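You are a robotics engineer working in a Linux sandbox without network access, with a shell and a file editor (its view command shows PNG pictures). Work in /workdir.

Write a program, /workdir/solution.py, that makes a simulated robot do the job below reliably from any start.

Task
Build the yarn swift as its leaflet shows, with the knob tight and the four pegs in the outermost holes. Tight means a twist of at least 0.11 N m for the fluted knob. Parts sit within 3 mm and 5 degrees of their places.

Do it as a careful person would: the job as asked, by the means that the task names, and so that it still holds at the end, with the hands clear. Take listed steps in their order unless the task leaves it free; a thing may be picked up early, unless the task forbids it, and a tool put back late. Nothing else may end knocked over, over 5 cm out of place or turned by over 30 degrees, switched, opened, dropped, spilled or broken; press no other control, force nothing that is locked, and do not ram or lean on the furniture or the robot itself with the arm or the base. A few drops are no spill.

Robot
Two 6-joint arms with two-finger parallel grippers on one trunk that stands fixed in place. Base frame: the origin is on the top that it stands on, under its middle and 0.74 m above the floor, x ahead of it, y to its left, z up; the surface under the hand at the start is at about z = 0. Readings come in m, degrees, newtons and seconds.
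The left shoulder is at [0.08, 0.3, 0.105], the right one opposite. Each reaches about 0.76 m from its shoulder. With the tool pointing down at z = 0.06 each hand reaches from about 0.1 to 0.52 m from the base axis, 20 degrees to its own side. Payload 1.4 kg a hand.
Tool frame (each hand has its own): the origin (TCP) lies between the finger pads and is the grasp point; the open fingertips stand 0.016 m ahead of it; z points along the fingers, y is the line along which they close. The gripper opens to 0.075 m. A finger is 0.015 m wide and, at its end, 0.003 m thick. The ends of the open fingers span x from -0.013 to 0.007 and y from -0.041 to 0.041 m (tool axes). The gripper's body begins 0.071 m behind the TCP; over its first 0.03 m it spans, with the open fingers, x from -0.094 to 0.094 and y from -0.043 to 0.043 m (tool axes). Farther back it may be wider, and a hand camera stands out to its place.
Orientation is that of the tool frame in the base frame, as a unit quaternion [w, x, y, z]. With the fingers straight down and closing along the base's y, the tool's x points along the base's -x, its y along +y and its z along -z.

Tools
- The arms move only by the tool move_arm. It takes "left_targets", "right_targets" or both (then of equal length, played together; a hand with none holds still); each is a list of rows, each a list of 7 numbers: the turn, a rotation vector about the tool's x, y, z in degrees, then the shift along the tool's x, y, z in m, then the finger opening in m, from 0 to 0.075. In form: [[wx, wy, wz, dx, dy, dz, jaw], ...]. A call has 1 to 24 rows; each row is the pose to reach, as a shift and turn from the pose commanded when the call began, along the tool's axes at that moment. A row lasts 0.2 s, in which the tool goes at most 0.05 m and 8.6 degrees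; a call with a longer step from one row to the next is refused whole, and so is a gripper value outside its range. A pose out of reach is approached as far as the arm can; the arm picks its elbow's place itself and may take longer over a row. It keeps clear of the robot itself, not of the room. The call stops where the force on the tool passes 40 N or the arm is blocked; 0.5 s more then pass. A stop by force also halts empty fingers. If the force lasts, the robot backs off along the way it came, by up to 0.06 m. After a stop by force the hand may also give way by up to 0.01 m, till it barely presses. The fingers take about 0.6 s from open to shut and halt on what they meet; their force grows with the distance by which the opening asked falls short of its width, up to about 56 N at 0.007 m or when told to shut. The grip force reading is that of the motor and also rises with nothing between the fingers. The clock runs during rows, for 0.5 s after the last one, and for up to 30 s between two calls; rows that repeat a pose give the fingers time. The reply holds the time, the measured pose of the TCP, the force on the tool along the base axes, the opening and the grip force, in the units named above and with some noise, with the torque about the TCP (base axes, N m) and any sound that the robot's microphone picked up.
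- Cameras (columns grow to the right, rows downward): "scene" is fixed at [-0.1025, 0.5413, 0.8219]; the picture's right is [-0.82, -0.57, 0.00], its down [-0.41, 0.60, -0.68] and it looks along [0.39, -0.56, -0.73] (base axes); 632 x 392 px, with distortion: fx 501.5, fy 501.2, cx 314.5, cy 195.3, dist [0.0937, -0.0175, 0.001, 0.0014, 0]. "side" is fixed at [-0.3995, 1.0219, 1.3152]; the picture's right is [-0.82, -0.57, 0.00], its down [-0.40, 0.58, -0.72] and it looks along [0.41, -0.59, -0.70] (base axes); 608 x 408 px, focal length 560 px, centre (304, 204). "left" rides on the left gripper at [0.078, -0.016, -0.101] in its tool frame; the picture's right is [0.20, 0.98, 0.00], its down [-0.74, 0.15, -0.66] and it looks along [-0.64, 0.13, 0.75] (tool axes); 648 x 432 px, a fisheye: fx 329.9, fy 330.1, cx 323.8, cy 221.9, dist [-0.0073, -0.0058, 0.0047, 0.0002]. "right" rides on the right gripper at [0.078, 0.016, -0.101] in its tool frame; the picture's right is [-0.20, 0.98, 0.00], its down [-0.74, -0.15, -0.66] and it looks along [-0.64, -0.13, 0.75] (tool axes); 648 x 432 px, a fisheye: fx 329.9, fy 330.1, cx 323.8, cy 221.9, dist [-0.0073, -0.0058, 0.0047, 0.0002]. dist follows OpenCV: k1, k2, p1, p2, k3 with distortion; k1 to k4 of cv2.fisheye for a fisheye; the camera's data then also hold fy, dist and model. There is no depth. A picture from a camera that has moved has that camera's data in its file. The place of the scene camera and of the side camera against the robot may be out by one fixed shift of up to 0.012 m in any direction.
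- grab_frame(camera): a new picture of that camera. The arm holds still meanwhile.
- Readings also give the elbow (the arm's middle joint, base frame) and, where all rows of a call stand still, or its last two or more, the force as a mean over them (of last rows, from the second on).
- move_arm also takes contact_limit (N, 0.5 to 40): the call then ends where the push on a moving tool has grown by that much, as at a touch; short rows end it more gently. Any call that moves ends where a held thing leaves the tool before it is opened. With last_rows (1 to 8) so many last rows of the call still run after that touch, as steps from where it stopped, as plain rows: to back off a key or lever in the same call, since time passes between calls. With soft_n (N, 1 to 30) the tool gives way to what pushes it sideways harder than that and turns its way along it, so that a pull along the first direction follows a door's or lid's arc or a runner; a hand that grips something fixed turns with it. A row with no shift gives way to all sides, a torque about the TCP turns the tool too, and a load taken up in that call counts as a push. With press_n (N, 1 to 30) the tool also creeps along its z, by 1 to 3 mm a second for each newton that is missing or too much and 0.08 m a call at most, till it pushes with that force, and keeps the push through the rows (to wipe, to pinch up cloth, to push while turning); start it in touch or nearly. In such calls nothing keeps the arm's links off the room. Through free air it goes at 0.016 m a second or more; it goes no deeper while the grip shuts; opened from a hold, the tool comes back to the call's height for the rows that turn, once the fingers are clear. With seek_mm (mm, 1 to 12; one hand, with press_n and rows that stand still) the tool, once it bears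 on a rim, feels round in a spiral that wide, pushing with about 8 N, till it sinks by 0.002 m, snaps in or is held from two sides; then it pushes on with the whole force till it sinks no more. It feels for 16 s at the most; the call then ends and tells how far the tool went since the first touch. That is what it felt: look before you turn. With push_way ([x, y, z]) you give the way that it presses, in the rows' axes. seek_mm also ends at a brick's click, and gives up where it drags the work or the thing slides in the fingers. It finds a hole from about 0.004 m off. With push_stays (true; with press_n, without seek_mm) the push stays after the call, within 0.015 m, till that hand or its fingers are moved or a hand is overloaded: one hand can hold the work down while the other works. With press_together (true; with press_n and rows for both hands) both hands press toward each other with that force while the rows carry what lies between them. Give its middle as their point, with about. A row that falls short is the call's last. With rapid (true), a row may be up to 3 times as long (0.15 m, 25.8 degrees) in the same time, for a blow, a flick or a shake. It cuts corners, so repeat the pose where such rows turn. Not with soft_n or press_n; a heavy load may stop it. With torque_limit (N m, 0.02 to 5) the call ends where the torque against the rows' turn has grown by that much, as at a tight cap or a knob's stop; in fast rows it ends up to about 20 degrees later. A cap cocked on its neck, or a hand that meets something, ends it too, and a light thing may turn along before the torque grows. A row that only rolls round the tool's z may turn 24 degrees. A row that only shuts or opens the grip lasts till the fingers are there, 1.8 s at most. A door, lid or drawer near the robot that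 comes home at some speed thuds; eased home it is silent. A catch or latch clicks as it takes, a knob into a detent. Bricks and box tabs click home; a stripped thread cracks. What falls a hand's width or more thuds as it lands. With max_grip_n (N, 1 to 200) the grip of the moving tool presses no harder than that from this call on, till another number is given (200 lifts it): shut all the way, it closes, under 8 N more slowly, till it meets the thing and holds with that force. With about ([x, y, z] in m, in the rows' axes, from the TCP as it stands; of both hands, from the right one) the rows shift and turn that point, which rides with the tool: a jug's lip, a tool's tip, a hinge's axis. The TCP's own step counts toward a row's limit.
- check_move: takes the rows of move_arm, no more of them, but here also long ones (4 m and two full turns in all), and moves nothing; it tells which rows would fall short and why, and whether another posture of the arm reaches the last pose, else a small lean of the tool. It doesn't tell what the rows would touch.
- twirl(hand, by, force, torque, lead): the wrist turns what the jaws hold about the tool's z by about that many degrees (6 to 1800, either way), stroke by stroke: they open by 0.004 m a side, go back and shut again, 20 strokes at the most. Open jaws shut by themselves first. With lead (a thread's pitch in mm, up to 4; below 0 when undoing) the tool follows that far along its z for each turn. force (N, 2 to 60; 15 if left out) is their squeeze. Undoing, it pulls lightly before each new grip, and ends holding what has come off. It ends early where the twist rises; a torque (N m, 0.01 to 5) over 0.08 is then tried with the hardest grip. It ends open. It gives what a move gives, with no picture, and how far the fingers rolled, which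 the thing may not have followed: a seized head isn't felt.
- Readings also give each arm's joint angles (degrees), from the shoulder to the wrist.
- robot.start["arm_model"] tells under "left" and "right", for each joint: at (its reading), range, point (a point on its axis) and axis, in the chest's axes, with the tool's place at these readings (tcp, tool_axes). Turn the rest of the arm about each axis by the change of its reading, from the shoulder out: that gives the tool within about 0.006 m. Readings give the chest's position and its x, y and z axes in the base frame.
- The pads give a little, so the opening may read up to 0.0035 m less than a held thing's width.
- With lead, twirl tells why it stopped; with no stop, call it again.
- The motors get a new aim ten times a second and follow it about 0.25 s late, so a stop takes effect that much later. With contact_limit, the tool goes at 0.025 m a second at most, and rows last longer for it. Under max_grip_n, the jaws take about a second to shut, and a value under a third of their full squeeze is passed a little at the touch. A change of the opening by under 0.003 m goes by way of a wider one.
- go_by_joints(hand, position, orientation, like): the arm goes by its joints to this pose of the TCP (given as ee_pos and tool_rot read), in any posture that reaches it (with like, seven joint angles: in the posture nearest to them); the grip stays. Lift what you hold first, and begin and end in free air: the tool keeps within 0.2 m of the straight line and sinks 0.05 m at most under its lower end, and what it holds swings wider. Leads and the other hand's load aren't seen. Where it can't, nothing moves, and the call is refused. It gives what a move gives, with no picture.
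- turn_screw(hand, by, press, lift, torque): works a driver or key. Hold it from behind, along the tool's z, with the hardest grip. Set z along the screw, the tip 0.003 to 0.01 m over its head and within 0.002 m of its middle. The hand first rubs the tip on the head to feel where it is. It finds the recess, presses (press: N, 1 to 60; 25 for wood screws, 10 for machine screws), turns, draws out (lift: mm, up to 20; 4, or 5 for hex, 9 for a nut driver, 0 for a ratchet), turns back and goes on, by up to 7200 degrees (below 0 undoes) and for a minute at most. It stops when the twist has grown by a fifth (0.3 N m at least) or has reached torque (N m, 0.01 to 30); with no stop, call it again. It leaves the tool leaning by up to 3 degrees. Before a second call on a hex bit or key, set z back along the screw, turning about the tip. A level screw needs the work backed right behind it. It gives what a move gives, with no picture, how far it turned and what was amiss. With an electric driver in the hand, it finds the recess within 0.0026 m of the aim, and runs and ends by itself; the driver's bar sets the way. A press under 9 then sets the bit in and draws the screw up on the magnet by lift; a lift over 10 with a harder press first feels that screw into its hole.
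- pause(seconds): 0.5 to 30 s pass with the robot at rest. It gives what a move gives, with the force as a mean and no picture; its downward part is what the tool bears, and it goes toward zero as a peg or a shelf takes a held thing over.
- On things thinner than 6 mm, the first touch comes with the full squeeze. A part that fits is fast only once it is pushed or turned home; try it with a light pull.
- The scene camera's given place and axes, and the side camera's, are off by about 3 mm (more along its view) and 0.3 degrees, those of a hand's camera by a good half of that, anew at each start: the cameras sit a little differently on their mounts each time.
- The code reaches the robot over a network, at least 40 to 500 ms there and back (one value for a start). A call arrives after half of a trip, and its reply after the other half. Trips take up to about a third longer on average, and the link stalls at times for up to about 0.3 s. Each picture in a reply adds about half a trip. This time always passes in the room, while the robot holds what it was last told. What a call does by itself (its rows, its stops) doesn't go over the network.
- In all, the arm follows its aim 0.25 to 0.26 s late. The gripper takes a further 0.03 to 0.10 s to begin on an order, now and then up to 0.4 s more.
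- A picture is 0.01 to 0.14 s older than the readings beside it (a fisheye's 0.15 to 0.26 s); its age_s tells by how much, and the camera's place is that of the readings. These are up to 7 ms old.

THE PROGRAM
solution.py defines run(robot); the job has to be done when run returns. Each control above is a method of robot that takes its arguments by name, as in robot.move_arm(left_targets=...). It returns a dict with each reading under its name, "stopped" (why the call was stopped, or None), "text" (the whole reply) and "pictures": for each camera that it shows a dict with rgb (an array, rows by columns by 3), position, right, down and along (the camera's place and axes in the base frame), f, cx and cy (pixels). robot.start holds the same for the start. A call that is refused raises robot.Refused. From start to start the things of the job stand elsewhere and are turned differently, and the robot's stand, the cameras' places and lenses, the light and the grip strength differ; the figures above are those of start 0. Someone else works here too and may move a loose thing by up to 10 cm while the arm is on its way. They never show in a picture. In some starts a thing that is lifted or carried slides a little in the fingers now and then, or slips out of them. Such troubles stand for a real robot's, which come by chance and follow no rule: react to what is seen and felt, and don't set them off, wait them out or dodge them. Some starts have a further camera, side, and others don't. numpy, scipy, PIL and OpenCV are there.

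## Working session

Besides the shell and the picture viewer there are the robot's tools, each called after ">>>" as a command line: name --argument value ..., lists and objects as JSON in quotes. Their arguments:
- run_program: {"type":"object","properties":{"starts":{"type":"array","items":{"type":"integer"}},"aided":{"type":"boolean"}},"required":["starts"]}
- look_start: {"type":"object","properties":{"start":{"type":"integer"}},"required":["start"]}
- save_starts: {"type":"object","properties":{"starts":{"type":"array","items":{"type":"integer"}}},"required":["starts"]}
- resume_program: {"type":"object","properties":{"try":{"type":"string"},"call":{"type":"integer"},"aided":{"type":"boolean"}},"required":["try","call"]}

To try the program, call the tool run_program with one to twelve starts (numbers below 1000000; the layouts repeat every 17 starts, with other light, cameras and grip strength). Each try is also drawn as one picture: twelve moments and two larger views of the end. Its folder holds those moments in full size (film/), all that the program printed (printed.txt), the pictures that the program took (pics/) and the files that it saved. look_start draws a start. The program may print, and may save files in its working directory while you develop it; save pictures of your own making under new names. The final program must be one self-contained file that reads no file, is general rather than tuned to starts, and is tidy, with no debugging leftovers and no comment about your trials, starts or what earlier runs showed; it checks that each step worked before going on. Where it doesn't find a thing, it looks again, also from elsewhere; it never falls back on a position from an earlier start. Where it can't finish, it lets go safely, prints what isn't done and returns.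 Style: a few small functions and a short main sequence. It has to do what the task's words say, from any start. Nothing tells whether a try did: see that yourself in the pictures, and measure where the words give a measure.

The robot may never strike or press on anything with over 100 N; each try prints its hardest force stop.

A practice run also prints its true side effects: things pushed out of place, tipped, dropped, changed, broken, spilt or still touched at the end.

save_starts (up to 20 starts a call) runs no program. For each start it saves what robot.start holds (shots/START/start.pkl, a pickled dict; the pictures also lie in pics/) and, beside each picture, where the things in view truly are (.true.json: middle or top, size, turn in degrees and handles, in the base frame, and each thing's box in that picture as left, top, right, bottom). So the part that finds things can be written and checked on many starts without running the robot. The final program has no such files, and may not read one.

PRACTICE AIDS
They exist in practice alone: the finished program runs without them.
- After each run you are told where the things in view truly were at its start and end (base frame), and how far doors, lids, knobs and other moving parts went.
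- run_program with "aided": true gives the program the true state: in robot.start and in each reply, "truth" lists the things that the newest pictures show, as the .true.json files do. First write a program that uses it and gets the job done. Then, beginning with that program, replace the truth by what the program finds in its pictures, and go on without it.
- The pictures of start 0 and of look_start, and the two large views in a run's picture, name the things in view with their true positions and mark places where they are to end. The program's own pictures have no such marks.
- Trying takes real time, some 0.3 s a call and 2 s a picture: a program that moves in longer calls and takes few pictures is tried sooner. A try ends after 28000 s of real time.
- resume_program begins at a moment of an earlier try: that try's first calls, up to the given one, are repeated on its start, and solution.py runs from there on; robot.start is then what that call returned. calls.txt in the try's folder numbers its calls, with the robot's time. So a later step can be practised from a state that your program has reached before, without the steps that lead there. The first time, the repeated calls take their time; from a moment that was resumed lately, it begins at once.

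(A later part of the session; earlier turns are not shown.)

```bash
cd /workdir/dev; cat src/70_job.py
```

```text
# ---------------------------------------------------------------- taking and putting

def grasp(hand, part, grip, handling):
    hand.travel(shift(z=handling.lift) @ part.pose @ grip, handling.opening)
    for height, tolerance in ((0.025, 0.003), (0, 0.001)):
        watch(hand, part)
        hand.settle(shift(z=height) @ part.pose @ grip, tolerance)
    hand.set_jaw(0.0)
    if not handling.fits(hand.width):
        raise Trouble(f"the grip on the {part.kind} is {1000 * hand.width:.0f} mm wide")


def release(hand, opening, rise):
    """Takes the strain off the arm, opens the fingers and goes up."""
    hand.glide(hand.pose)
    hand.bias = np.zeros(6)
    hand.set_jaw(opening)
    hand.rise(rise)


def pick(hand, part, grip):
    world, handling, tool = hand.world, HANDLING[part.kind], hand.arm.tool
    grasp(hand, part, grip, handling)
    raised = shift(z=handling.lift) @ part.pose @ grip
    part.attach(tool)
    part.jostle(spread(0.7, 2, 0.5, 1, 1, 2))
    part.loosen(spread(rz=15 * (part is world.knob)))
    world.belief.observe(tool, part, grip, spread(0, 0.3, 0, 0.5 * (part.kind != "peg"), 0, 0.5 * (handling is BAR)))
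    hand.settle(raised, 0.004)
    hand.look()
    check_hold(hand)


def tool_above(part, seat, height):
    """The pose of the tool that holds a part this high above a seat."""
    return shift(z=height) @ seat.pose @ inv(part.offset)


def offset_from(seat, part):
    return origin(inv(seat.pose) @ part.pose)


def align(hand, part, seat, tolerance):
    """Looks and corrects, till the part is just above the entry of its seat."""
    for k in range(5):
        watch(hand, seat.parent)
        miss = norm(offset_from(seat, part)[:2])
        above = 0.006 if miss < 0.01 else 0.012
        hand.settle(tool_above(part, seat, seat.entry + above), tolerance, origin(part.offset))
        if k and miss < 0.001 + 2 * tolerance:
            return
    raise Trouble(f"the {part.kind} does not come in line with its place")


def lower_to(hand, goal, seat, tilt=0.1):
    """Lowers the part in the hand, and sees how high above its seat it has stayed."""
    hand.glide(goal, 0.25)
    expect_play(hand.world, hand.world.base_of(seat.parent), tilt)
    hand.look()
    check_hold(hand)
    return offset_from(seat, hand.load)[Z]


def wiggle(seed):
    """Small shifts and rocking turns about a point in a part, which swell and fade."""
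    time = np.linspace(0, 2 * np.pi, 25)
    phases = np.random.default_rng(seed).uniform(0, 2 * np.pi, (5, 1))
    x, y, yaw, roll, pitch = np.sin(np.outer([2.3, 1.7, 2.5, 1, 1.3], time) + phases) * np.sin(time / 2) ** 0.4
    rocking = turn(Z, 3 * yaw) @ turn(X, 3 * roll) @ turn(Y, 3 * pitch)
    return shift(0.006 * x, 0.006 * y, 0.015) @ rocking @ shift(z=-0.015)


def slide_down(hand, part, seat):
    """Lowers a part stroke by stroke. Where it catches, the hand wiggles it. A ring slides the last bit by itself."""
    height, catches = offset_from(seat, part)[Z], 0
    low_enough = 0.007 if part.kind in ("spacer", "washer") else 0.0035
    while catches < 9:
        before, aim = height, height - 0.014 if height > 0.017 else -0.003
        height = lower_to(hand, tool_above(part, seat, aim), seat)
        if aim < 0 and height < low_enough:
            return
        if height > before - 0.004:
            hand.follow(tool_above(part, seat.moved(wiggle(catches)), max(height - 0.008, -0.003)), 0.3)
            height, catches = offset_from(seat, part)[Z], catches + 1
    raise Trouble(f"the {part.kind} does not go down")


def plug_in(hand, peg, seat):
    """Sets a peg in its hole. If it stands on the rim instead, the touch shows how far off the aim was."""
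    aim = seat
    for _ in range(3):
        align(hand, peg, aim, 0.0005)
        if (lower_to(hand, tool_above(peg, aim, 0.006), seat, tilt=2) < 0.011
                and lower_to(hand, shift(z=-0.008) @ hand.pose, seat, tilt=2) < 0.0055):
            return
        hand.world.belief.observe(peg, seat.parent, seat.offset @ shift(z=seat.entry), spread(z=0.5))
        aim = aim.moved(shift(*np.clip(-0.6 * offset_from(seat, peg)[:2], -0.002, 0.002)))
        hand.rise(0.025)
    raise Trouble("the peg does not find its hole")


def put(hand, part, seat):
    hand.travel(tool_above(part, seat, seat.hover))
    if seat.parent is hand.world.table:
        hand.glide(tool_above(part, seat, -0.003), 0.2)
    elif part.kind == "peg":
        plug_in(hand, part, seat)
    else:
        align(hand, part, seat, 0.001)
        slide_down(hand, part, seat)
    release(hand, HANDLING[part.kind].opening, seat.hover)
    check_seat(hand, part, seat)


def check_seat(hand, part, seat):
    """Sees that a part which was let go sits in its place."""
    world, on_table = hand.world, seat.parent is hand.world.table
    part.reset(seat.parent, seat.offset, world.LYING if on_table else spread(0.5, 0.5, 3, 1.5, 1.5, 3))
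    expect_play(world, world.base_of(part))
    hand.look()
    miss = to_twist(inv(seat.offset) @ part.offset)
    if not hand.saw(part, 0.3) or miss[Z] > 0.003 or norm(miss[3:5]) > 6:
        raise Trouble(f"the {part.kind} does not sit in its place")
    if not on_table:
        world.belief.observe(part, seat.parent, seat.offset, spread(0.3, 0.3, 0.3, 1, 1))


def recover(hand, part, top):
    """After a failed step the hand rises to this height; if it has lost the part, it looks for it."""
    handling = HANDLING[part.kind]
    held = hand.load is part and handling.fits(hand.width)
    lost = not held and (hand.load is part or hand.jaw == 0 and hand.width < 0.002 and part.kind != "peg")
    if lost:
        part.reset(None, part.pose, spread())
    if not held:
        hand.set_jaw(handling.opening)
    if top > origin(hand.pose)[Z]:
        hand.rise(top - origin(hand.pose)[Z])
    expect_play(hand.world, hand.world.foot)
    if lost:
        search(hand, part, [], origin(part.pose))


def bring(world, hands, part, goals):
    """Takes a part to one of these seats, by way of a stopover if need be; with no seats, puts it down."""
    failures = in_this_grip = 0
    for _ in range(20):
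        arm, grip, seat, spin = plan_move(world, part, goals if in_this_grip < 3 else [], failures)
        hand, taking = hands[arm], part.parent is not arm.tool
        start = seat_of(part) if taking else seat.moved(spin)
        top = origin(start.pose @ grip)[Z] + start.hover + 0.01
        try:
            if taking:
                pick(hand, part, grip)
            else:
                put(hand, part, start)
                if seat in goals or not goals:
                    return
        except Trouble as trouble:
            print(f"Trying again, because {trouble}.")
            failures, in_this_grip = failures + 1, in_this_grip + 1
            recover(hand, part, top)
        in_this_grip *= hand.load is part
        if failures > 8:
            break
    raise Trouble(f"the {part.kind} could not be put in its place")


def drag(world, hands, part, end):
    """Slides a thing along the table to a pose. The hand bears most of the weight of the heavy foot."""
    margin, arm, handling, grip = plan_drag(world, part, end)
    if margin < 0:
        raise Trouble(f"there is no room to slide the {part.kind}")
    hand, relief = hands[arm], 0.018 if part is world.foot else 0.004
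    try:
        grasp(hand, part, grip, handling)
        hand.follow(shift(z=relief) @ slides(part.pose, end[None])[:, 0] @ grip, 0.2)
        part.reset(world.table, laid_flat(hand.pose @ inv(grip)), world.LYING)
    finally:
        release(hand, handling.opening, handling.lift)
    watch(hand, part)


# ---------------------------------------------------------------- the steps of the leaflet

def pull_out(world, hands):
    """Slides the parts that are hard to lift where they lie to where there is room."""
    for part in (world.spacer, world.lower, world.upper, world.washer, world.knob):
        if part.parent is world.table and ease_of_lifting(world, part, part.pose[None]) < SNUG:
            if (end := choose_pull(world, part)) is not None:
                drag(world, hands, part, end)


def make_room(world, hands):
    """Moves the foot and the small parts, if the steps to come would be cramped. Gives the foot's site."""
    site = choose_site(world)
    for part in (world.washer, world.knob):
        if not world.upper.rides_on(world.foot) and (places := better_places(world, part, site)):
            bring(world, hands, part, places)
    if not stands_at(world, site):
        if world.lower.rides_on(world.foot):
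            drag(world, hands, world.foot, site)
        else:
            bring(world, hands, world.foot, [table_seat(world, site)])
    return site


def stack(world, hands, part):
    pull_out(world, hands)
    site = world.foot.pose if part is world.spacer else make_room(world, hands)
    bring(world, hands, part, [bolt_seat(world, part, heading_of(site))])


PITCH, KNOB_SEATED, KNOB_OPENING = 0.00125, 0.0775, 0.058
WRIST_GIVE, FIRM_TWIST = 5.7, 0.4  # degrees for each N m, and N m


def plan_stroke(world):
    """The arm, the grip and the headings of the longest roomy stroke that turns the knob clockwise."""
    headings, best = np.arange(360, -360, -5), (0,)
    for arm in world.arms:
        space = Space(world, arm, [world.foot], floor=0.07)
        for tilt in (5, 10, 0, 15, 20, 25):
            grip = shift(z=0.1) @ turn(Y, -tilt) @ DOWN
            tools = shift(*origin(world.foot.pose)) @ turn(Z, headings) @ grip
            margins = np.minimum(space.margin(tools, 0.06), space.margin(shift(z=0.03) @ tools, 0.06))
            for degrees in (180, 120, 60):
                windows = np.lib.stride_tricks.sliding_window_view(margins, degrees // 5 + 1).min(1)
                score = min(windows.max(), 0.012) * (1 + degrees / 180)
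                if score > best[0]:
                    best = score, arm, grip, headings[np.argmax(windows):][:degrees // 5 + 1]
    if best[0] < FEASIBLE:
        raise Trouble("no hand can turn the knob")
    return best[1:]


def turn_knob(hand, grip, headings):
    """One stroke and back. Gives the twist at its end, as told by the lag of the soft wrist."""
    knob = hand.world.knob

    def tools(headings):
        return shift(*origin(knob.pose)[:2]) @ turn(Z, headings) @ grip

    def heading():
        return headings[0] + 20 - (headings[0] + 20 - heading_of(hand.pose @ inv(grip))) % 360

    watch(hand, knob)
    hand.settle(tools(headings[0]), 0.0015)
    hand.set_jaw(0.0)
    if not HANDLING["knob"].fits(hand.width):
        raise Trouble("the knob is not in the hand")
    begin = heading()
    if hand.follow(tools(headings), 0.8, torque_limit=0.2):
        hand.follow(tools([heading() - 5]), 0.3)
    twist, turned = (hand.command - hand.bias - hand.arm.joints)[5] / WRIST_GIVE, heading() - begin
    knob.offset = knob.offset @ turn(Z, turned) @ shift(z=PITCH * turned / 360)
    knob.loosen(spread(0.1, 0.1, 0.5, 0, 0, 10))
    hand.set_jaw(KNOB_OPENING)
    if twist < FIRM_TWIST:
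        hand.follow(tools(np.r_[heading(), headings[headings > heading()][::-1]]))
    return twist


def tighten_knob(world, hands):
    """Turns the knob down stroke by stroke, till it sits on the washer and takes a firm twist."""
    for _ in range(4):
        if not world.knob.rides_on(world.foot):
            stack(world, hands, world.knob)
        arm, grip, headings = plan_stroke(world)
        hand = hands[arm]
        try:
            hand.travel(shift(*origin(world.knob.pose)[:2], 0.03) @ turn(Z, headings[0]) @ grip, KNOB_OPENING)
            for _ in range(3000 // (headings[0] - headings[-1])):
                if turn_knob(hand, grip, headings) >= FIRM_TWIST:
                    hand.rise(0.03)
                    watch(hand, world.knob)
                    if origin(world.knob.offset)[Z] > KNOB_SEATED + 0.003:
                        raise Trouble("the knob sticks before it is down")
                    return
        except Trouble as trouble:
            print(f"Trying again, because {trouble}.")
            recover(hand, world.knob, 0.13)
    raise Trouble("the knob does not get tight")


def set_pegs(world, hands):
    """Fills the outermost holes, sharing out the pegs so that the moves are roomy."""
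    for _ in pegs_to_do(world)[0]:
        make_room(world, hands)
        pegs, holes = pegs_to_do(world)
        direct, _ = rate_pegs(world, pegs, holes)
        rows, columns = linear_sum_assignment(unease(np.maximum(direct, 0)))
        k = np.argmax(direct[rows, columns])
        bring(world, hands, pegs[rows[k]], [holes[columns[k]]])
    if pegs_to_do(world)[0]:
        raise Trouble("a peg is not in its hole")


def put_down(world, hands):
    for hand in hands.values():
        if hand.load:
            bring(world, hands, hand.load, [])


def attempt(world, hands, step):
    """Does a step. If it fails and no part is lost, it is begun anew with empty hands."""
    for tries_left in (2, 1, 0):
        try:
            return step(world, hands)
        except Trouble as trouble:
            if not tries_left or len(world.known()) < len(world.parts):
                raise
            print(f"Beginning the step anew, because {trouble}.")
            put_down(world, hands)


def let_go(world, hands):
    """Puts down what a hand still holds and takes both hands away."""
    for action in [lambda: put_down(world, hands)] + [hand.park for hand in hands.values()]:
        try:
            action()
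        except Exception as trouble:
            print(f"The hands are not clear, because {trouble}.")


STEPS = {"finding the parts": survey,
         "the spacer": lambda world, hands: stack(world, hands, world.spacer),
         "the lower arm": lambda world, hands: stack(world, hands, world.lower),
         "the upper arm": lambda world, hands: stack(world, hands, world.upper),
         "the washer": lambda world, hands: stack(world, hands, world.washer),
         "the knob": tighten_knob,
         "the pegs": set_pegs}


def run(robot):
    world, left_to_do = World(robot.start), list(STEPS)
    hands = {arm: Hand(robot, world, arm) for arm in world.arms}
    left, right = hands.values()
    left.partner, right.partner = right, left
    try:
        while left_to_do:
            attempt(world, hands, STEPS[left_to_do[0]])
            del left_to_do[0]
        print("The yarn swift is built.")
    except Exception as trouble:  # whatever the cause, the hands still have to let go
        print(f"Stopped, because {trouble}. Not done: {', '.join(left_to_do)}.")
    let_go(world, hands)
```

```bash
cd /workdir/dev; cat src/60_motion.py
```

```text
# ---------------------------------------------------------------- moving an arm

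SLIDES = sorted(((depth, pitch) for depth in (0, 0.003, 0.006, 0.01, -0.004) for pitch in range(-16, 17, 4)),
                key=lambda slide: np.hypot(1000 * slide[0], slide[1]))
BOB = shift(z=np.array([0.003, 0.003, 0, 0]))


class Hand:
    """Moves one arm. Goals are true poses of the tool; the commands make up for its errors and its lag."""

    def __init__(self, robot, world, arm):
        self.robot, self.world, self.arm, self.partner = robot, world, arm, None
        self.command, self.bias = arm.joints, np.zeros(6)
        self.jaw = self.width = 0.075
        self.view, self.traces, self.parked = None, [], False

    @property
    def pose(self):
        return self.arm.tool.pose

    @property
    def load(self):
        return next((part for part in self.world.parts if part.parent is self.arm.tool), None)

    def send(self, joints, **options):
        """One call with a row for each set of joint angles. Gives the reason if it ended early."""
        steps = inv(link_poses(self.command)[-1]) @ link_poses(joints)[-1]
        rows = [[*np.roll(to_twist(step), 3).tolist(), self.jaw] for step in steps]
        reply = self.robot.move_arm(**{self.arm.name + "_targets": rows}, **options)
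        self.arm.note(self.arm.read_tool(reply))
        self.width, self.parked = reply[self.arm.name + "_gripper_width"], False
        stopped = reply["stopped"] or next((key for key in reply if "out of reach" in key), "")
        self.command = self.arm.joints if stopped else joints[-1]
        return stopped

    def aims(self, tools):
        joints = self.arm.readings_at(tools) + self.bias
        if np.isnan(joints).any():
            raise Trouble(f"a pose is out of the {self.arm.name} arm's reach")
        return np.clip(joints, JOINT_LOW - 1, JOINT_HIGH + 1)

    def follow(self, tools, pace=1.0, **options):
        """Goes through poses that lie close together. Gives the reason if it ended early."""
        joints = np.vstack([self.command, self.aims(tools)])
        poses = link_poses(joints)[-1]
        steps = np.array([to_twist(step) for step in inv(poses[:-1]) @ poses[1:]])
        effort = np.maximum(norm(steps[:, :3], axis=1) / 0.035, norm(steps[:, 3:], axis=1) / 7) / pace
        gone = np.r_[0, np.cumsum(effort + 1e-9)]
        stops = np.r_[np.linspace(0, gone[-1], int(gone[-1]) + 2)[1:], gone[-1], gone[-1]]
        rows = np.stack([np.interp(stops, gone, angles) for angles in joints.T], 1)
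        for call in np.array_split(rows, (len(rows) + 23) // 24):
            if stopped := self.send(call, **options):
                return stopped

    def pass_by(self, postures, pace=1.0):
        corners = np.vstack([posture_of(self.arm, self.pose), postures])
        if stopped := self.follow(tool_at(self.arm, between(corners, 20)), pace):
            raise Trouble(f"the {self.arm.name} arm was stopped ({stopped})")

    def glide(self, goal, pace=0.4):
        self.pass_by(posture_of(self.arm, goal), pace)

    def settle(self, goal, tolerance, tip=(0, 0, 0)):
        """Goes straight to a pose and works off the lag till the tip, a point that rides with the tool, is there.
        Small bobs free the joints of their friction."""
        self.glide(goal)
        for k in range(6):
            if norm((apply(self.pose, [tip]) - apply(goal, [tip])) * [1, 1, 0.5]) < tolerance:
                break
            lag = np.clip(self.arm.readings_at(goal) - self.arm.joints, -1.5, 1.5) * (k > 0)
            self.bias = np.clip(self.bias + lag - 0.6 * np.clip(lag, -0.3, 0.3), -3, 3)
            if stopped := self.send(self.aims(BOB @ goal)):
                raise Trouble(f"the {self.arm.name} arm was stopped ({stopped})")

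    def rise(self, height):
        """Goes straight up by this much, or as far as the arm reaches."""
        tools = shift(z=np.linspace(0, height, 20)) @ self.pose
        joints = self.arm.readings_at(tools)
        reached = np.cumprod(((joints > JOINT_LOW - 1) & (joints < JOINT_HIGH + 1)).all(1)) > 0
        if reached.any():
            self.follow(tools[reached], 0.4)

    def has_room_at(self, tool):
        load = self.load and moved(tool @ self.load.offset, balls_of(self.load))
        return Space(self.world, self.arm, [self.load]).margin(tool[None], self.width, load)[0] > 0.01

    def pass_to(self, goal, jaw=None):
        """Goes to a pose by a free path."""
        part = self.load
        if part is None:
            self.jaw, self.bias = self.jaw if jaw is None else jaw, np.zeros(6)
        path = plan_path(Space(self.world, self.arm, [part]), self.pose, goal, self.width if part else self.jaw,
                         part and moved(part.offset, balls_of(part)))
        if path is None:
            raise Trouble(f"the {self.arm.name} arm finds no free path")
        corners, margin = path
        self.pass_by(corners, (0.6 if part else 1) * margin / ROOMY)

    def park(self):
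        if not self.parked:
            self.arm.park = choose_park(self.world, self.arm)
            self.pass_to(tool_at(self.arm, self.arm.park))
            self.parked = True

    def travel(self, goal, jaw=None):
        """Goes to a pose, after the other hand has made way."""
        self.partner.park()
        self.pass_to(goal, jaw)

    def set_jaw(self, jaw):
        self.jaw = jaw
        self.send(np.tile(self.command, (3, 1)))

    def snap(self):
        picture = self.robot.grab_frame(camera=self.arm.name)["pictures"][self.arm.name]
        self.view = View(self.arm, picture, self.width, self.view and self.view.table)
        return self.view

    def look(self):
        """Takes in a new picture. The part in the hand may have slid; a peg is light and does so only on the way."""
        world, before, view = self.world, self.view, self.snap()
        if part := self.load:
            part.jostle(spread(0.05, 0.03, 0.05, 0.05, 0.15, 0.05))
            if part.kind != "peg" or norm(origin(view.read_tool - before.read_tool)) > 0.02:
                slides = [shift(*-depth * self.pose[Z, :3]) @ turn(Y, pitch) for depth, pitch in SLIDES]
                world.second_guess(part, view, slides, spread(1.5, 0.3, 1.5, 0.7, 2, 0.7),
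                                   0.3 if part.kind == "peg" else 0.15)
        self.traces = digest(world.belief, view, world.known(), world.known())

    def saw(self, part, least=0.45):
        """Whether the last picture showed the part where it is thought to be, as far as it was in view."""
        traces = of_part(self.traces, part)
        return support(traces)[1] < 10 or share(traces) >= least


# ---------------------------------------------------------------- looking for the parts

HOME = np.array([0, 0.17, 0.21, 0, 20, 0])
SURVEY = np.array([[-5, 0.17, 0.21, -15, 20, 0], [-30, 0.17, 0.168, 15, 3, 0], [-55, 0.17, 0.21, 15, 20, 0],
                   [-80, 0.17, 0.168, -15, 3, 0], [0, 0.17, 0.168, 15, 3, 0], [0, 0.17, 0.21, 45, 20, 0]])


def mirrored(arm, postures):
    return postures * [arm.side, 1, 1, arm.side, 1, arm.side]


def survey(world, hands):
    """Draws both hands up and in, looks over the table with each, and finds the parts and the walls."""
    for hand in hands.values():
        bearing, distance = posture_of(hand.arm, hand.pose)[:2]
        hand.jaw = 0.0
        hand.pass_by([[bearing, distance - 0.04, 0.19, 0, 20, 0], HOME + [bearing, 0, 0, 0, 0, 0], HOME])
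    views = []
    for hand in hands.values():
        for posture in mirrored(hand.arm, SURVEY):
            hand.pass_by(posture)
            views.append(hand.snap())
        hand.pass_by(HOME)
    missing = [part for part in world.parts[:7] if not world.find(part, views)]
    for part in missing:
        world.map_room(views)
        search(hand, part, views, origin(world.foot.pose))
    world.tell_arms_apart(views)
    world.map_room(views)


def viewpoints(hand, place):
    """Poses to look from: at a place from several sides, then all around. A hand that carries something
    begins with steps up and aside."""
    if hand.load:
        yield from filter(hand.has_room_at, shift(*ring(0.06, 6, 0.06)[[0, 3, 1, 4, 2, 5]].T) @ hand.pose)
    back, height, tilt = np.array([[0.1, 0.17, 12], [0, 0.13, 0], [0.05, 0.1, 0], [0.2, 0.17, 20]]).T
    for heading in posture_of(hand.arm, shift(*place))[0] + np.array([0, 75, -75, 35, -35]):
        tools = shift(*place[:2]) @ turn(Z, heading) @ shift(-back, 0, height) @ turn(Y, -tilt) @ DOWN
        yield from islice(filter(hand.has_room_at, tools), 1)
    yield from filter(hand.has_room_at, tool_at(hand.arm, [[b, 0.25, 0.2, 0, 20, 0] for b in (0, -35, 35, -70, 70)]))


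def search(hand, part, views, place):
    """Takes further pictures till the part is found."""
    both = sorted([hand, hand.partner], key=lambda each: norm(origin(each.arm.stand) - place))
    for hand in [hand] if hand.load else both:
        for tool in viewpoints(hand, place):
            hand.travel(tool)
            hand.look()
            views.append(hand.view)
            if hand.world.find(part, views):
                return
    raise Trouble(f"the {part.kind} is not to be found")


def expect_play(world, base, tilt=0.1):
    """Allows for what a thing on the table may have moved since the last look. The arms on the bolt may
    have spun, and lie level unless they are pressed."""
    base.loosen(spread(2, 2, 0, 0, 0, 1))
    for bar, height, spin in ((world.lower, STACK["lower arm"], 2), (world.upper, 0, 1)):
        if base is world.foot and bar.rides_on(base):
            level = shift(z=height) @ turn(Z, heading_of(bar.offset))
            bar.reset(bar.parent, level, spread(0.2, 0.2, 0.1, tilt, tilt, spin))


def catch_up(hand, base):
    """If the last picture does not show a thing on the table as it was, finds out where it is now."""
    world, riders = hand.world, [trace for trace in hand.traces if trace.part.rides_on(base)]
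    lost = share(riders) < 0.75 and not hand.saw(base, 0.75 if "arm" in base.kind else 0.45)
    lost = lost and not world.find(base, [hand.view])
    cross = base is world.foot and world.lower.rides_on(base)
    if lost:
        search(hand, base, [hand.view], origin(base.pose))
    if cross and not (hand.saw(world.lower) and hand.saw(world.upper)):
        spins = turn(Z, sorted(range(-180, 180, 6), key=abs))
        world.second_guess(world.lower, hand.view, spins, spread(0.3, 0.3, 0.1, 0.5, 0.5, 3))
    if lost:
        raise Trouble(f"the {base.kind} had to be looked for")


def check_hold(hand):
    """Feels and sees that the part is still in the hand. Little is seen of the black spacer over the dark foot."""
    if load := hand.load:
        if not (HANDLING[load.kind].fits(hand.width) and hand.saw(load, 0.25 if load.kind == "spacer" else 0.45)):
            raise Trouble(f"the {load.kind} does not lie well in the hand")


def watch(hand, part):
    """Looks at a part that should lie still, and at the part in the hand. Gives up the step if one is astray."""
    base, before = hand.world.base_of(part), part.pose
    expect_play(hand.world, base)
    hand.look()
    catch_up(hand, base)
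    change = to_twist(inv(before) @ part.pose)
    if norm(change[:3]) > 0.02 or abs(change[5]) > 6 and part.kind.endswith("arm"):
        raise Trouble(f"the {part.kind} is not where it was")
    check_hold(hand)
```

```bash
cd /workdir/dev; cat src/40_search.py
```

```text
# ---------------------------------------------------------------- the table from above

CELL = 0.004
GRID_CORNER = np.array([-0.14, -0.9])
GRID = np.stack(np.mgrid[:235, :450], -1) * CELL + GRID_CORNER
GRID_POINTS = np.dstack([GRID, np.zeros(GRID.shape[:2])])


def unexplained(view, parts):
    """Where the picture shows something else than the gripper and these parts."""
    camera, covered = view.recall(), np.zeros(view.clear.shape, np.uint8)
    for part in parts:
        seen = inv(camera) @ part.pose
        for solid in part.solids:
            points = apply(seen, solid.outline(origin(inv(seen))))
            if points[:, Z].min() > -0.05:
                cv2.fillPoly(covered, [np.int32(view.pixels(points))], 1)
    return view.clear * (1 - cv2.dilate(covered, np.ones((5, 5))))


def from_above(view, image, height):
    """The image laid out on the grid at a height, and the camera's distance from each cell."""
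    points = apply(inv(view.recall()) @ shift(z=height), GRID_POINTS)
    return sample(image, view.pixels(points)), norm(points, axis=2)


def footprint(solid, yaw, widening):
    """A mask of the grid cells that a solid covers."""
    size = int((solid.half.max() + widening) / CELL) + 1
    cells = np.dstack([*np.mgrid[-size:size + 1, -size:size + 1] * CELL, np.zeros((2 * size + 1,) * 2)])
    return np.float32(solid.distance(apply(turn(Z, -yaw), cells) * [1, 1, 0] + solid.middle) < widening)


def likely_places(part, heading, views, known, count=8):
    """The poses on the table, headed about this way, where the pictures have the part's colour in its shape."""
    solid = next(solid for solid in part.solids if solid.colour)
    total = np.zeros(GRID.shape[:2] + (3,), np.float32)
    for view in views:
        layers = np.dstack([likeness(solid.colour, view.tones), likeness("table", view.tones), view.clear])
        laid, distance = from_above(view, layers * unexplained(view, known)[..., None], solid.middle[Z])
        total += laid / distance[..., None] ** 3
    colour, table, _ = np.moveaxis(total / (total[..., 2:] + 0.5), -1, 0)
    yaws, scores = heading + (np.arange(-90, 90, 3) if part.is_long else np.zeros(1)), []
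    for yaw in yaws:
        inside, around = footprint(solid, yaw, 0), footprint(solid, yaw, 0.02)
        around -= np.pad(inside, (len(around) - len(inside)) // 2)
        scores.append(cv2.filter2D(colour, -1, inside / inside.sum())
                      + cv2.filter2D(table - colour, -1, 0.5 * around / around.sum()))
    best, places = np.max(scores, 0), []
    for _ in range(count):
        cell = np.unravel_index(np.argmax(best), best.shape)
        if best[cell] < 0.55:
            break
        places.append(shift(*GRID[cell]) @ turn(Z, yaws[np.argmax([score[cell] for score in scores])]))
        offsets = apply(inv(places[-1]), GRID_POINTS)
        best[(abs(offsets[..., :2]) < np.clip(solid.half[:2] * 0.5, 0.025, None)).all(-1)] = 0
    return places


def distance_map(mask):
    """The distance of each grid cell from a mask; below zero inside it."""
    outside, inside = (cv2.distanceTransform(np.uint8(cells), cv2.DIST_L2, 5) for cells in (mask == 0, mask))
    return np.clip((outside - inside) * CELL, -1, 1)


def at_cells(grid_map, points):
    cell = np.clip(np.int32((points[..., :2] - GRID_CORNER) / CELL + 0.5), 0, np.array(GRID.shape[:2]) - 1)
    return grid_map[cell[..., X], cell[..., Y]]


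def opened(mask, size):
    return cv2.morphologyEx(np.uint8(mask), cv2.MORPH_OPEN, np.ones((size, size))) > 0


def closed(mask, size):
    disc = cv2.getStructuringElement(cv2.MORPH_ELLIPSE, (size, size))
    return cv2.morphologyEx(np.uint8(mask), cv2.MORPH_CLOSE, disc) > 0


class Room:
    """All that is not part of the kit: walls, low things, and leaflets that stand leaning back."""

    LEVELS = (0.0, 0.06, 0.12)
    LEAN = np.radians(24)

    def __init__(self, views, parts, middle):
        free, seen = np.zeros((3,) + GRID.shape[:2], bool), np.zeros(GRID.shape[:2], bool)
        for view in views:
            shown = unexplained(view, parts)
            table = opened((likeness("table", view.tones) > 0.5) & ~view.glare, 3)
            layers = np.dstack([shown * table, cv2.erode(shown, np.ones((5, 5)))])
            for k, height in enumerate(self.LEVELS):
                laid, distance = from_above(view, layers, height)
                laid = (laid > 0.5) & (distance < 0.9)[..., None]
                free[k:] |= laid[..., 0]
                seen |= laid[..., 1] & (k == 0)
        on_table, beyond = self.extent(opened(free[0], 7))
        by_the_robot = (GRID[..., X] < 0.13) & (abs(GRID[..., Y]) < 0.43)
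        by_a_part = [part.solids[0].distance(apply(inv(part.pose), GRID_POINTS)) < 0.015 for part in parts]
        things = ~free & seen & on_table & ~by_the_robot & ~np.any(by_a_part, 0)
        self.walls, self.tall = distance_map(beyond), distance_map(closed(opened(things[2], 7), 25))
        self.low = [distance_map(opened(level & (self.tall > CELL), size)) for level, size in zip(things, (3, 7))]
        nearest = (self.tall < 0) & (norm(GRID - middle[:2], axis=2) < at_cells(self.tall, middle) + 0.02)
        back = (GRID[nearest] - middle[:2]).sum(0)
        self.back = np.r_[back / (norm(back) + 1e-9), 0]

    @staticmethod
    def extent(table):
        """The table's area, and what lies beyond it on the sides where the robot does not stand."""
        hull = cv2.convexHull(cv2.findNonZero(np.uint8(table)))
        corners, beyond = GRID[hull[:, 0, 1], hull[:, 0, 0]], np.zeros(table.shape, bool)
        for normal in ring(1, 180)[:, :2]:
            if normal[X] > -0.2:
                beyond |= GRID @ normal > (corners @ normal).max()
        return cv2.fillConvexPoly(np.uint8(0 * table), hull, 1) > 0, beyond

    def distance(self, points):
        upright = points - points[..., Z:] * np.tan(self.LEAN) * self.back
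        nearest = np.maximum(at_cells(self.tall, points), at_cells(self.tall, upright) * np.cos(self.LEAN))
        for outline, top in zip(self.low, self.LEVELS[1:]):
            nearest = np.minimum(nearest, np.maximum(at_cells(outline, points), points[..., Z] - top))
        return np.minimum(nearest, at_cells(self.walls, points))


class World:
    """The robot and the parts, as far as they are known."""

    LYING = spread(10, 10, 0.2, 0.1, 0.1, 3)

    def __init__(self, start):
        self.belief = Belief()
        self.table = Frame(self.belief, None)
        self.arms = [Arm(self.table, name, start) for name in ("left", "right")]
        kinds = ["foot", "lower arm", "upper arm", "block", "spacer", "washer", "knob"] + 4 * ["peg"]
        self.parts = [Part(self.belief, kind) for kind in kinds]
        self.foot, self.lower, self.upper, self.block, self.spacer, self.washer, self.knob = self.parts[:7]
        self.pegs = self.parts[7:]
        for peg, x in zip(self.pegs, BLOCK_HOLES):
            peg.reset(self.block, shift(x, 0, 0.009), spread(0.3, 0.3, 0.2, 0.7, 0.7))
        self.room = None

    def known(self):
        return [part for part in self.parts if part.rides_on(self.table)]

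    def riders(self, part):
        return [other for other in self.parts if other.rides_on(part)]

    def base_of(self, part):
        """The thing on the table that a part lies in or on, or else the part itself."""
        return part if part.parent is self.table else self.base_of(part.parent)

    def return_to_now(self):
        for arm in self.arms:
            arm.take(arm.latest)

    def map_room(self, views):
        self.room = Room(views, self.known(), origin(self.foot.pose))
        self.return_to_now()

    def try_place(self, part, pose, views):
        """Fits a part to the pictures, beginning at this pose; gives the share of its outline seen."""
        part.reset(self.table, pose, self.LYING + spread(rz=20 * (part is self.knob)))
        counts = np.zeros(2)
        ranges = np.array([norm(origin(view.recall()) - origin(pose)) for view in views])
        for k in np.argsort(ranges):
            traces = digest(self.belief, views[k], self.riders(part), self.known())
            counts += (ranges.min() / ranges[k]) ** 2 * support(of_part(traces, part))
        return counts[0] / (counts[1] + 5)

    def find(self, part, views):
        """Looks for a part on the table in these pictures; tells whether it is there. A long part may seem
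        to fit with its holes one place off, so it is also tried shifted along."""
        def try_all(poses):
            for pose in poses:
                if max(trials, key=itemgetter(0))[0] < 0.85:
                    self.belief.restore(without)
                    trials.append((self.try_place(part, pose, views), part.pose, self.belief.save()))
            return max(trials, key=itemgetter(0))

        last_place = laid_flat(part.pose)
        trials = [(0.55, last_place, self.belief.save())]
        part.reset(None, last_place, spread())
        without = self.belief.save()
        best = try_all(likely_places(part, heading_of(last_place), views, self.known()) + [last_place])
        if part.is_long:
            best = try_all(best[1] @ shift(np.array([0.04, -0.04, 0.08, -0.08, 0.02, -0.02, 0.12, -0.12])))
        self.belief.restore(best[2])
        self.return_to_now()
        return best is not trials[0]

    def second_guess(self, part, view, steps, deviation, margin=0.15):
        """If a part fits a picture badly, moves it by the step, in its parent's axes, that fits clearly better."""
        view.recall()
        saved, best, in_view = self.belief.save(), (-1,), 0
        for k, step in enumerate([np.eye(4), *steps]):
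            self.belief.restore(saved)
            part.offset = step @ part.offset
            part.jostle(deviation * (k > 0))
            guess = self.belief.save()
            agreeing, expected = support(fit_outlines(self.belief, view, self.riders(part), self.known(), 10), 15)
            in_view = in_view or expected
            score = agreeing / max(expected, 0.8 * in_view, 1) + margin * (k == 0) - 0.001 * k
            best = max(best, (score, guess), key=itemgetter(0))
            if score > 0.92 or not in_view:
                break
        self.belief.restore(best[1])

    def tell_arms_apart(self, views):
        """The middle hole of the lower arm lies deep, in its notch; that of the upper arm lies on top."""
        def votes():
            count, holes = 0, (self.lower.shapes[1], self.upper.shapes[1])
            for view in views:
                view.recall()
                saved = self.belief.save()
                traces = fit_outlines(self.belief, view, [self.lower, self.upper], self.known(), 4)
                count += sum(trace.agrees().sum() for trace in traces if trace.shape in holes)
                self.belief.restore(saved)
            return count

        def swap():
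            self.lower, self.upper = self.upper, self.lower
            self.lower.become("lower arm")
            self.upper.become("upper arm")

        unswapped = votes()
        swap()
        if votes() < unswapped:
            swap()
        self.return_to_now()
```

```bash
cd /workdir/dev; cat tr.sh; ./tr.sh 036_start88 208 240 220
```

```text
#!/bin/bash
# tr.sh run_start from to [width]
awk -v a=$2 -v b=$3 '$1>=a && $1<=b' /workdir/runs/$1*/trace.txt | sed -E 's/ (blo|spa|was|kno)[0-9]+\/[0-9]+//g; s/ w [0-9.]+ *$//; s/lower arm/low/g; s/upper arm/upp/g; s/^ *([0-9]+) +[0-9]+ +/\1 /; s/put>//' | cut -c1-${4:-230}
208 LOOK check_seat foo98/40 upp99/93 low99/40 washer err [0.0 -0.2 0.7] tilt 0.5/0 foot err [-0.1 -0.5 0.4] tilt 0.2/0
208 SITE 0.22/1 [0.0 0.0 -0.4]
208 === PICK knob left [498.8 271.0 -0.5] posture [-3.78 0.44 0.02 -16.04 19.98 -0.08]
209 l pick>travel 12 tcp [495.7 270.9 69.3] lag [-0.0 0.6 -0.9 0.2 0.1 -0.2] miss [-3.1 -0.0 0.2]
210 LOOK pick upp88/48 knob err [1.6 0.8 -0.5] tilt 0.1/0
211 l pick>settle 4 tcp [498.0 270.8 47.3] lag [0.0 0.2 0.3 -0.5 -0.1 0.2] miss [-0.6 0.0 3.0]
212 LOOK pick upp100/39 knob err [1.7 0.2 -0.5] tilt 0.1/0
213 l pick>settle 4 tcp [498.1 271.6 20.6] lag [-0.2 0.3 -0.2 -0.0 0.0 0.1] miss [-0.7 1.3 1.2]
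214 l pick>settle 4 tcp [498.4 270.5 20.9] lag [-0.0 0.2 -0.1 -0.1 -0.0 0.2] miss [-0.3 0.3 1.4]
215 l pick>set_jaw 3 tcp [498.4 270.0 21.1] lag [0.0 0.4 -0.2 0.1 -0.0 0.3] miss [-0.3 -0.2 1.6]
216 l pick>settle 6 tcp [497.3 270.3 64.8] lag [-0.0 -0.2 -0.6 0.4 0.0 0.2] miss [-1.6 0.1 -4.3]
217 LOOK pick upp100/46 kno*91/46  inhand [6.7 0.0 20.6] knob err [1.8 1.2 0.4] tilt 1.5/1
217 === PUT knob left [307.3 -7.9 85.4] posture [-51.34 0.39 0.11 20.54 20.78 0.84]
218 l travel 19 tcp [304.6 -8.8 136.8] lag [0.2 0.0 -0.4 0.1 0.0 0.3] miss [-1.9 -0.3 -1.6]
219 LOOK align foo100/40 upp99/118 low97/54 kno*97/46 peg100/28 peg100/40  inhand [6.2 0.2 21.2] off [-0.0 0.2 29.8] knob err [0.7 -0.9 -0.8] tilt 0.3/1 foot err [-0.2 -0.9 0.4] tilt 0.2/0
220 l align>settle 4 tcp [302.7 -9.4 116.8] lag [0.3 -0.3 0.2 -0.4 -0.0 0.4] miss [-2.1 -0.7 -1.3]
221 l align>settle 4 tcp [302.9 -9.3 117.3] lag [0.3 -0.1 -0.0 -0.2 -0.0 0.4] miss [-2.0 -0.7 -1.0]
222 l align>settle 4 tcp [304.5 -8.8 118.7] lag [0.2 -0.2 0.3 -0.4 -0.1 0.5] miss [-0.5 -0.2 0.3]
223 LOOK align foo100/40 upp99/119 low87/53 kno*100/45 peg100/19 peg100/37  inhand [6.1 0.3 21.4] off [-1.4 -1.0 11.2] knob err [2.1 -0.7 -0.4] tilt 0.3/1 foot err [0.6 -0.5 0.4] tilt 0.2/0
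224 l align>settle 3 tcp [305.1 -8.7 118.1] lag [0.2 -0.4 0.5 -0.5 0.0 0.5] miss [-0.4 -0.6 -0.3]
225 l slide_down 4 tcp [304.8 -9.0 110.3] lag [0.3 -0.1 1.4 -1.4 -0.1 0.5] miss [-0.5 -0.9 5.8]
226 LOOK slide_down foo100/40 upp99/119 low98/60 kno*95/46 peg100/15 peg100/32  inhand [5.9 0.3 21.6] off [-0.9 -0.8 2.8] knob err [2.6 -0.5 -0.8] tilt 0.2/1 foot err [0.7 -0.6 0.4] tilt 0.2/0
227 l  3 tcp [304.2 -8.7 110.7] lag [0.1 -0.1 0.1 -0.2 0.1 0.2] miss [-0.3 0.2 0.3]
228 l set_jaw 3 tcp [305.4 -9.3 111.0] lag [0.1 0.0 -0.0 0.1 -0.0 0.1] miss [0.1 -0.7 0.1]
229 l rise 5 tcp [304.8 -9.3 142.3] lag [0.1 0.2 -0.4 0.3 -0.1 -0.0] miss [-0.7 -0.1 -0.5]
230 LOOK check_seat foo100/40 upp99/118 low95/68 peg100/27 peg100/40 knob err [57.8 6.2 59.4] tilt 0.2/180 foot err [-0.0 -0.7 0.4] tilt 0.2/0
230 !!! Trying again, because the knob does not sit in its place.
231 l recover>set_jaw 3 tcp [304.5 -9.7 142.5] lag [0.1 0.2 -0.3 0.2 -0.1 0.0] miss [-0.7 -0.2 -0.4]
232 l recover>rise 3 tcp [303.7 -9.7 149.2] lag [0.1 0.1 -0.1 -0.0 -0.0 0.1] miss [-0.8 0.0 0.2]
232 === PICK knob right [306.9 -8.8 85.4] posture [49.72 0.38 0.11 -3.50 20.21 -0.03]
233 l pick>travel>park 19 tcp [158.8 473.9 199.3] lag [0.2 0.3 -0.3 0.2 -0.8 0.5] miss [-1.1 0.3 -0.4]
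234 r pick>travel 19 tcp [306.3 -10.1 154.7] lag [0.1 0.5 -0.8 0.5 -0.1 0.2] miss [-0.5 -1.2 -0.7]
235 LOOK pick foo100/40 upp100/50 low98/93 peg100/62 peg100/61 peg100/40 peg100/5 knob err [58.3 6.5 59.4] tilt 0.2/180
236 r pick>settle 4 tcp [307.2 -8.5 130.8] lag [-0.1 -0.1 0.3 -0.3 0.1 0.1] miss [-0.0 0.0 0.7]
237 LOOK pick foo100/40 upp99/48 low99/108 peg100/64 peg98/62 peg100/37 knob err [58.5 6.8 59.3] tilt 0.2/180
238 r pick>settle 4 tcp [307.5 -8.6 105.8] lag [0.0 -0.2 0.4 -0.4 0.1 0.1] miss [0.3 -0.3 0.6]
239 r pick>set_jaw 3 tcp [307.1 -8.7 105.2] lag [0.1 -0.2 0.3 -0.4 -0.3 0.4] miss [-0.1 -0.5 0.1]
239 !!! Trying again, because the grip on the knob is 7 mm wide.
240 r recover>set_jaw 3 tcp [307.3 -8.9 105.2] lag [0.2 -0.2 0.3 -0.4 -0.3 0.5] miss [0.1 -0.7 0.1]
```

```bash
cd /workdir/dev; cat src/10_geometry.py | sed -n 95,234p
```

```text
         (shift(0.245, 0, 0.06) @ turn(Y, -90), Y), (shift(z=-0.074), X), (DOWN, Z)]
FLANGE = shift(0.044, 0, 0.1662)
JOINT_LOW = np.array([-148, -88, 28, -88, -88, -118])
JOINT_HIGH = np.array([148, 118, 175, 88, 88, 118])


def link_poses(joints):
    """The poses of the six links and of the tool, seen from the shoulder."""
    poses = [np.eye(4)]
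    for k, (link, axis) in enumerate(LINKS):
        poses.append(poses[-1] @ link @ turn(axis, joints[..., k]))
    return poses[1:] + [poses[-1] @ FLANGE]


def joints_for(tool):
    """The joint angles for a tool pose seen from the shoulder; NaN where it is too far."""
    wrist = origin(tool @ inv(FLANGE))
    yaw = angle_of(wrist[..., 1], wrist[..., 0])
    axes = turn(Z, -yaw) @ tool
    pitch = angle_of(-axes[..., 0, 2], -axes[..., 2, 2])
    swing = np.degrees(np.arcsin(np.clip(axes[..., 1, 2], -1, 1)))
    roll = angle_of(axes[..., 1, 0], axes[..., 1, 1])
    out = np.hypot(wrist[..., 0], wrist[..., 1]) - 0.02 + 0.074 * np.sin(np.radians(pitch))
    up = wrist[..., 2] + 0.074 * np.cos(np.radians(pitch))
    upper, fore = 0.264, np.hypot(0.245, 0.06)
    cosine = (out ** 2 + up ** 2 - upper ** 2 - fore ** 2) / (2 * upper * fore)
    bend = np.arccos(np.where(abs(cosine) <= 1, cosine, np.nan))
    shoulder = angle_of(out, up) - angle_of(fore * np.sin(bend), upper + fore * np.cos(bend))
    elbow = np.degrees(bend) + angle_of(0.06, 0.245)
    return np.stack([yaw, shoulder, elbow, pitch + 180 - shoulder - elbow, swing, roll], -1)


# ---------------------------------------------------------------- shapes of the parts

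def ring(radius, count, height=0.0):
    angle = (np.arange(count) + 0.5) * 2 * np.pi / count
    return np.stack([radius * np.cos(angle), radius * np.sin(angle), np.full(count, height)], 1)


def densify(polygon, step=0.001):
    closed = np.vstack([polygon, polygon[:1]])
    along = np.r_[0, np.cumsum(norm(np.diff(closed, axis=0), axis=1))]
    stops = np.arange(0, along[-1], step)
    return np.stack([np.interp(stops, along, closed[:, k]) for k in range(3)], 1)


class Solid:
    """A box with rounded upright corners and rounded edges: a bar, a drum or a ball."""

    def __init__(self, colour, length, width, bottom, top, corner, edge=0.0, lobes=None):
        self.colour, self.corner, self.edge = colour, corner, edge
        self.middle = np.array([0, 0, (bottom + top) / 2])
        self.half = np.array([length, width, top - bottom]) / 2
        self.core = self.half - [corner, corner, edge]
        level = ring(1, 96)
        plan = np.sign(level) * self.core + (corner - edge) * level
        if lobes is not None:
            centres = ring(corner - lobes, 6)
            plan = centres[np.argmax(level @ centres.T, 1)] + (lobes - edge) * level
        rise = np.radians(np.r_[-90:0:15, -1, 1, 15:91:15])[:, None, None]
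        height = (np.sign(rise) * self.core[Z] + edge * np.sin(rise)) * [0, 0, 1]
        self.vertices = (self.middle + plan + edge * np.cos(rise) * level + height).reshape(-1, 3)

    def distance(self, points):
        x, y, z = np.moveaxis(abs(points - self.middle) - self.core, -1, 0)
        flat = np.hypot(np.maximum(x, 0), np.maximum(y, 0)) + np.minimum(np.maximum(x, y), 0)
        flat -= self.corner - self.edge
        inside = np.minimum(np.maximum(flat, z), 0)
        return np.hypot(np.maximum(flat, 0), np.maximum(z, 0)) + inside - self.edge

    def depth(self, eye, rays):
        """How far the rays go till they meet this solid; infinite where they miss it."""
        along = rays @ (self.middle - eye)
        near = np.flatnonzero(norm(eye + along[:, None] * rays - self.middle, axis=1) < norm(self.half))
        depth, gone = np.full(len(rays), np.inf), np.maximum(along[near] - norm(self.half), 0)
        for _ in range(12 if len(near) else 0):
            gap = self.distance(eye + gone[:, None] * rays[near])
            gone = gone + gap
            depth[near] = np.where(gap < 0.001, gone, np.inf)
        return depth

    def outline(self, eye):
        ahead = self.middle + np.clip(eye - self.middle, -self.half, self.half) - eye + 1e-9
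        right = np.cross(ahead, [0.48, 0.6, 0.64])
        seen = (self.vertices - eye) @ np.array([right, np.cross(ahead, right) / norm(ahead), ahead]).T
        hull = cv2.convexHull(np.float32(1000 * seen[:, :2] / seen[:, 2:]), returnPoints=False)
        return densify(self.vertices[hull[:, 0]])


class Hole:
    """The rim of a hole in a top face or in the floor of a notch; with a depth, what is seen through the hole."""

    def __init__(self, colour, radius, x, height, depth=0.0, notch=0.0):
        self.colour, self.radius, self.depth, self.notch = colour, radius, depth, notch
        self.middle, self.rim = np.array([x, 0, height]), ring(radius, 64)

    def outline(self, eye):
        def sight_lines_at(height):
            return eye + (points - eye) * ((height - eye[Z]) / (points[:, Z] - eye[Z]))[:, None]

        eye = eye - self.middle
        wall_seen = self.rim @ eye < self.radius ** 2
        points = self.rim - np.outer(wall_seen, [0, 0, self.depth])
        seen = norm(sight_lines_at(np.where(wall_seen, 0, -self.depth))[:, :2], axis=1) < 1.001 * self.radius
        seen &= abs(sight_lines_at(self.notch)[:, X]) < BAR_WIDTH / 2
        return self.middle + points[seen & (eye[Z] > 0.37 * norm(eye))]


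def drum(colour, radius, bottom, top, edge=0.0, lobes=None):
    return Solid(colour, 2 * radius, 2 * radius, bottom, top, radius, edge, lobes)


def turned(colour, *profile):
    """A convex piece from the lathe, given by pairs of radius and height in mm."""
    radii, heights = np.array(profile).T / 1000
    solid = drum(colour, radii.max(), heights.min(), heights.max(), np.ptp(radii))
    solid.vertices = np.vstack([ring(radius, 96, height) for radius, height in zip(radii, heights)])
    return solid


def bar_shapes(notch):
    holes = [Hole("light wood", 0.0052, x, 0.02) for x in BAR_HOLES]
    return [Solid("light wood", 0.44, BAR_WIDTH, 0, 0.02, 0.008, 0.0015),
            Hole("light wood", 0.0052, 0, 0.02 - notch, notch=notch)] + holes


BAR_WIDTH, BAR_HOLES = 0.0337, (0.2, -0.2, 0.16, -0.16, 0.12, -0.12)
BLOCK_HOLES = (-0.0675, -0.0225, 0.0225, 0.0675)
BOLT_TOP = 0.09
SHAPES = {
    "foot": [drum("dark wood", 0.08, 0, 0.026, 0.008), drum(None, 0.005, 0.026, BOLT_TOP)],
    "lower arm": bar_shapes(0.01),
    "upper arm": bar_shapes(0.0),
    "block": [Solid("light wood", 0.19, 0.05, 0, 0.024, 0.004, 0.002)],
    "spacer": [drum("black", 0.0238, 0, 0.022, 0.0005)],
    "washer": [drum("white", 0.0186, 0, 0.008, 0.001), Hole("white", 0.0055, 0, 0.0075, 0.007)],
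    "knob": [drum("red", 0.018, 0.007, 0.026, 0.002, lobes=0.004), drum("red", 0.0097, 0, 0.007)],
    "peg": [turned("dark wood", (7.95, 15), (6.8, 107)), turned("dark wood", (4.2, 0), (4.85, 1.5), (4.85, 15)),
            turned("dark wood", (6.8, 107), (10.4, 113.3), (10.4, 118.3), (6.1, 125))],
}
```

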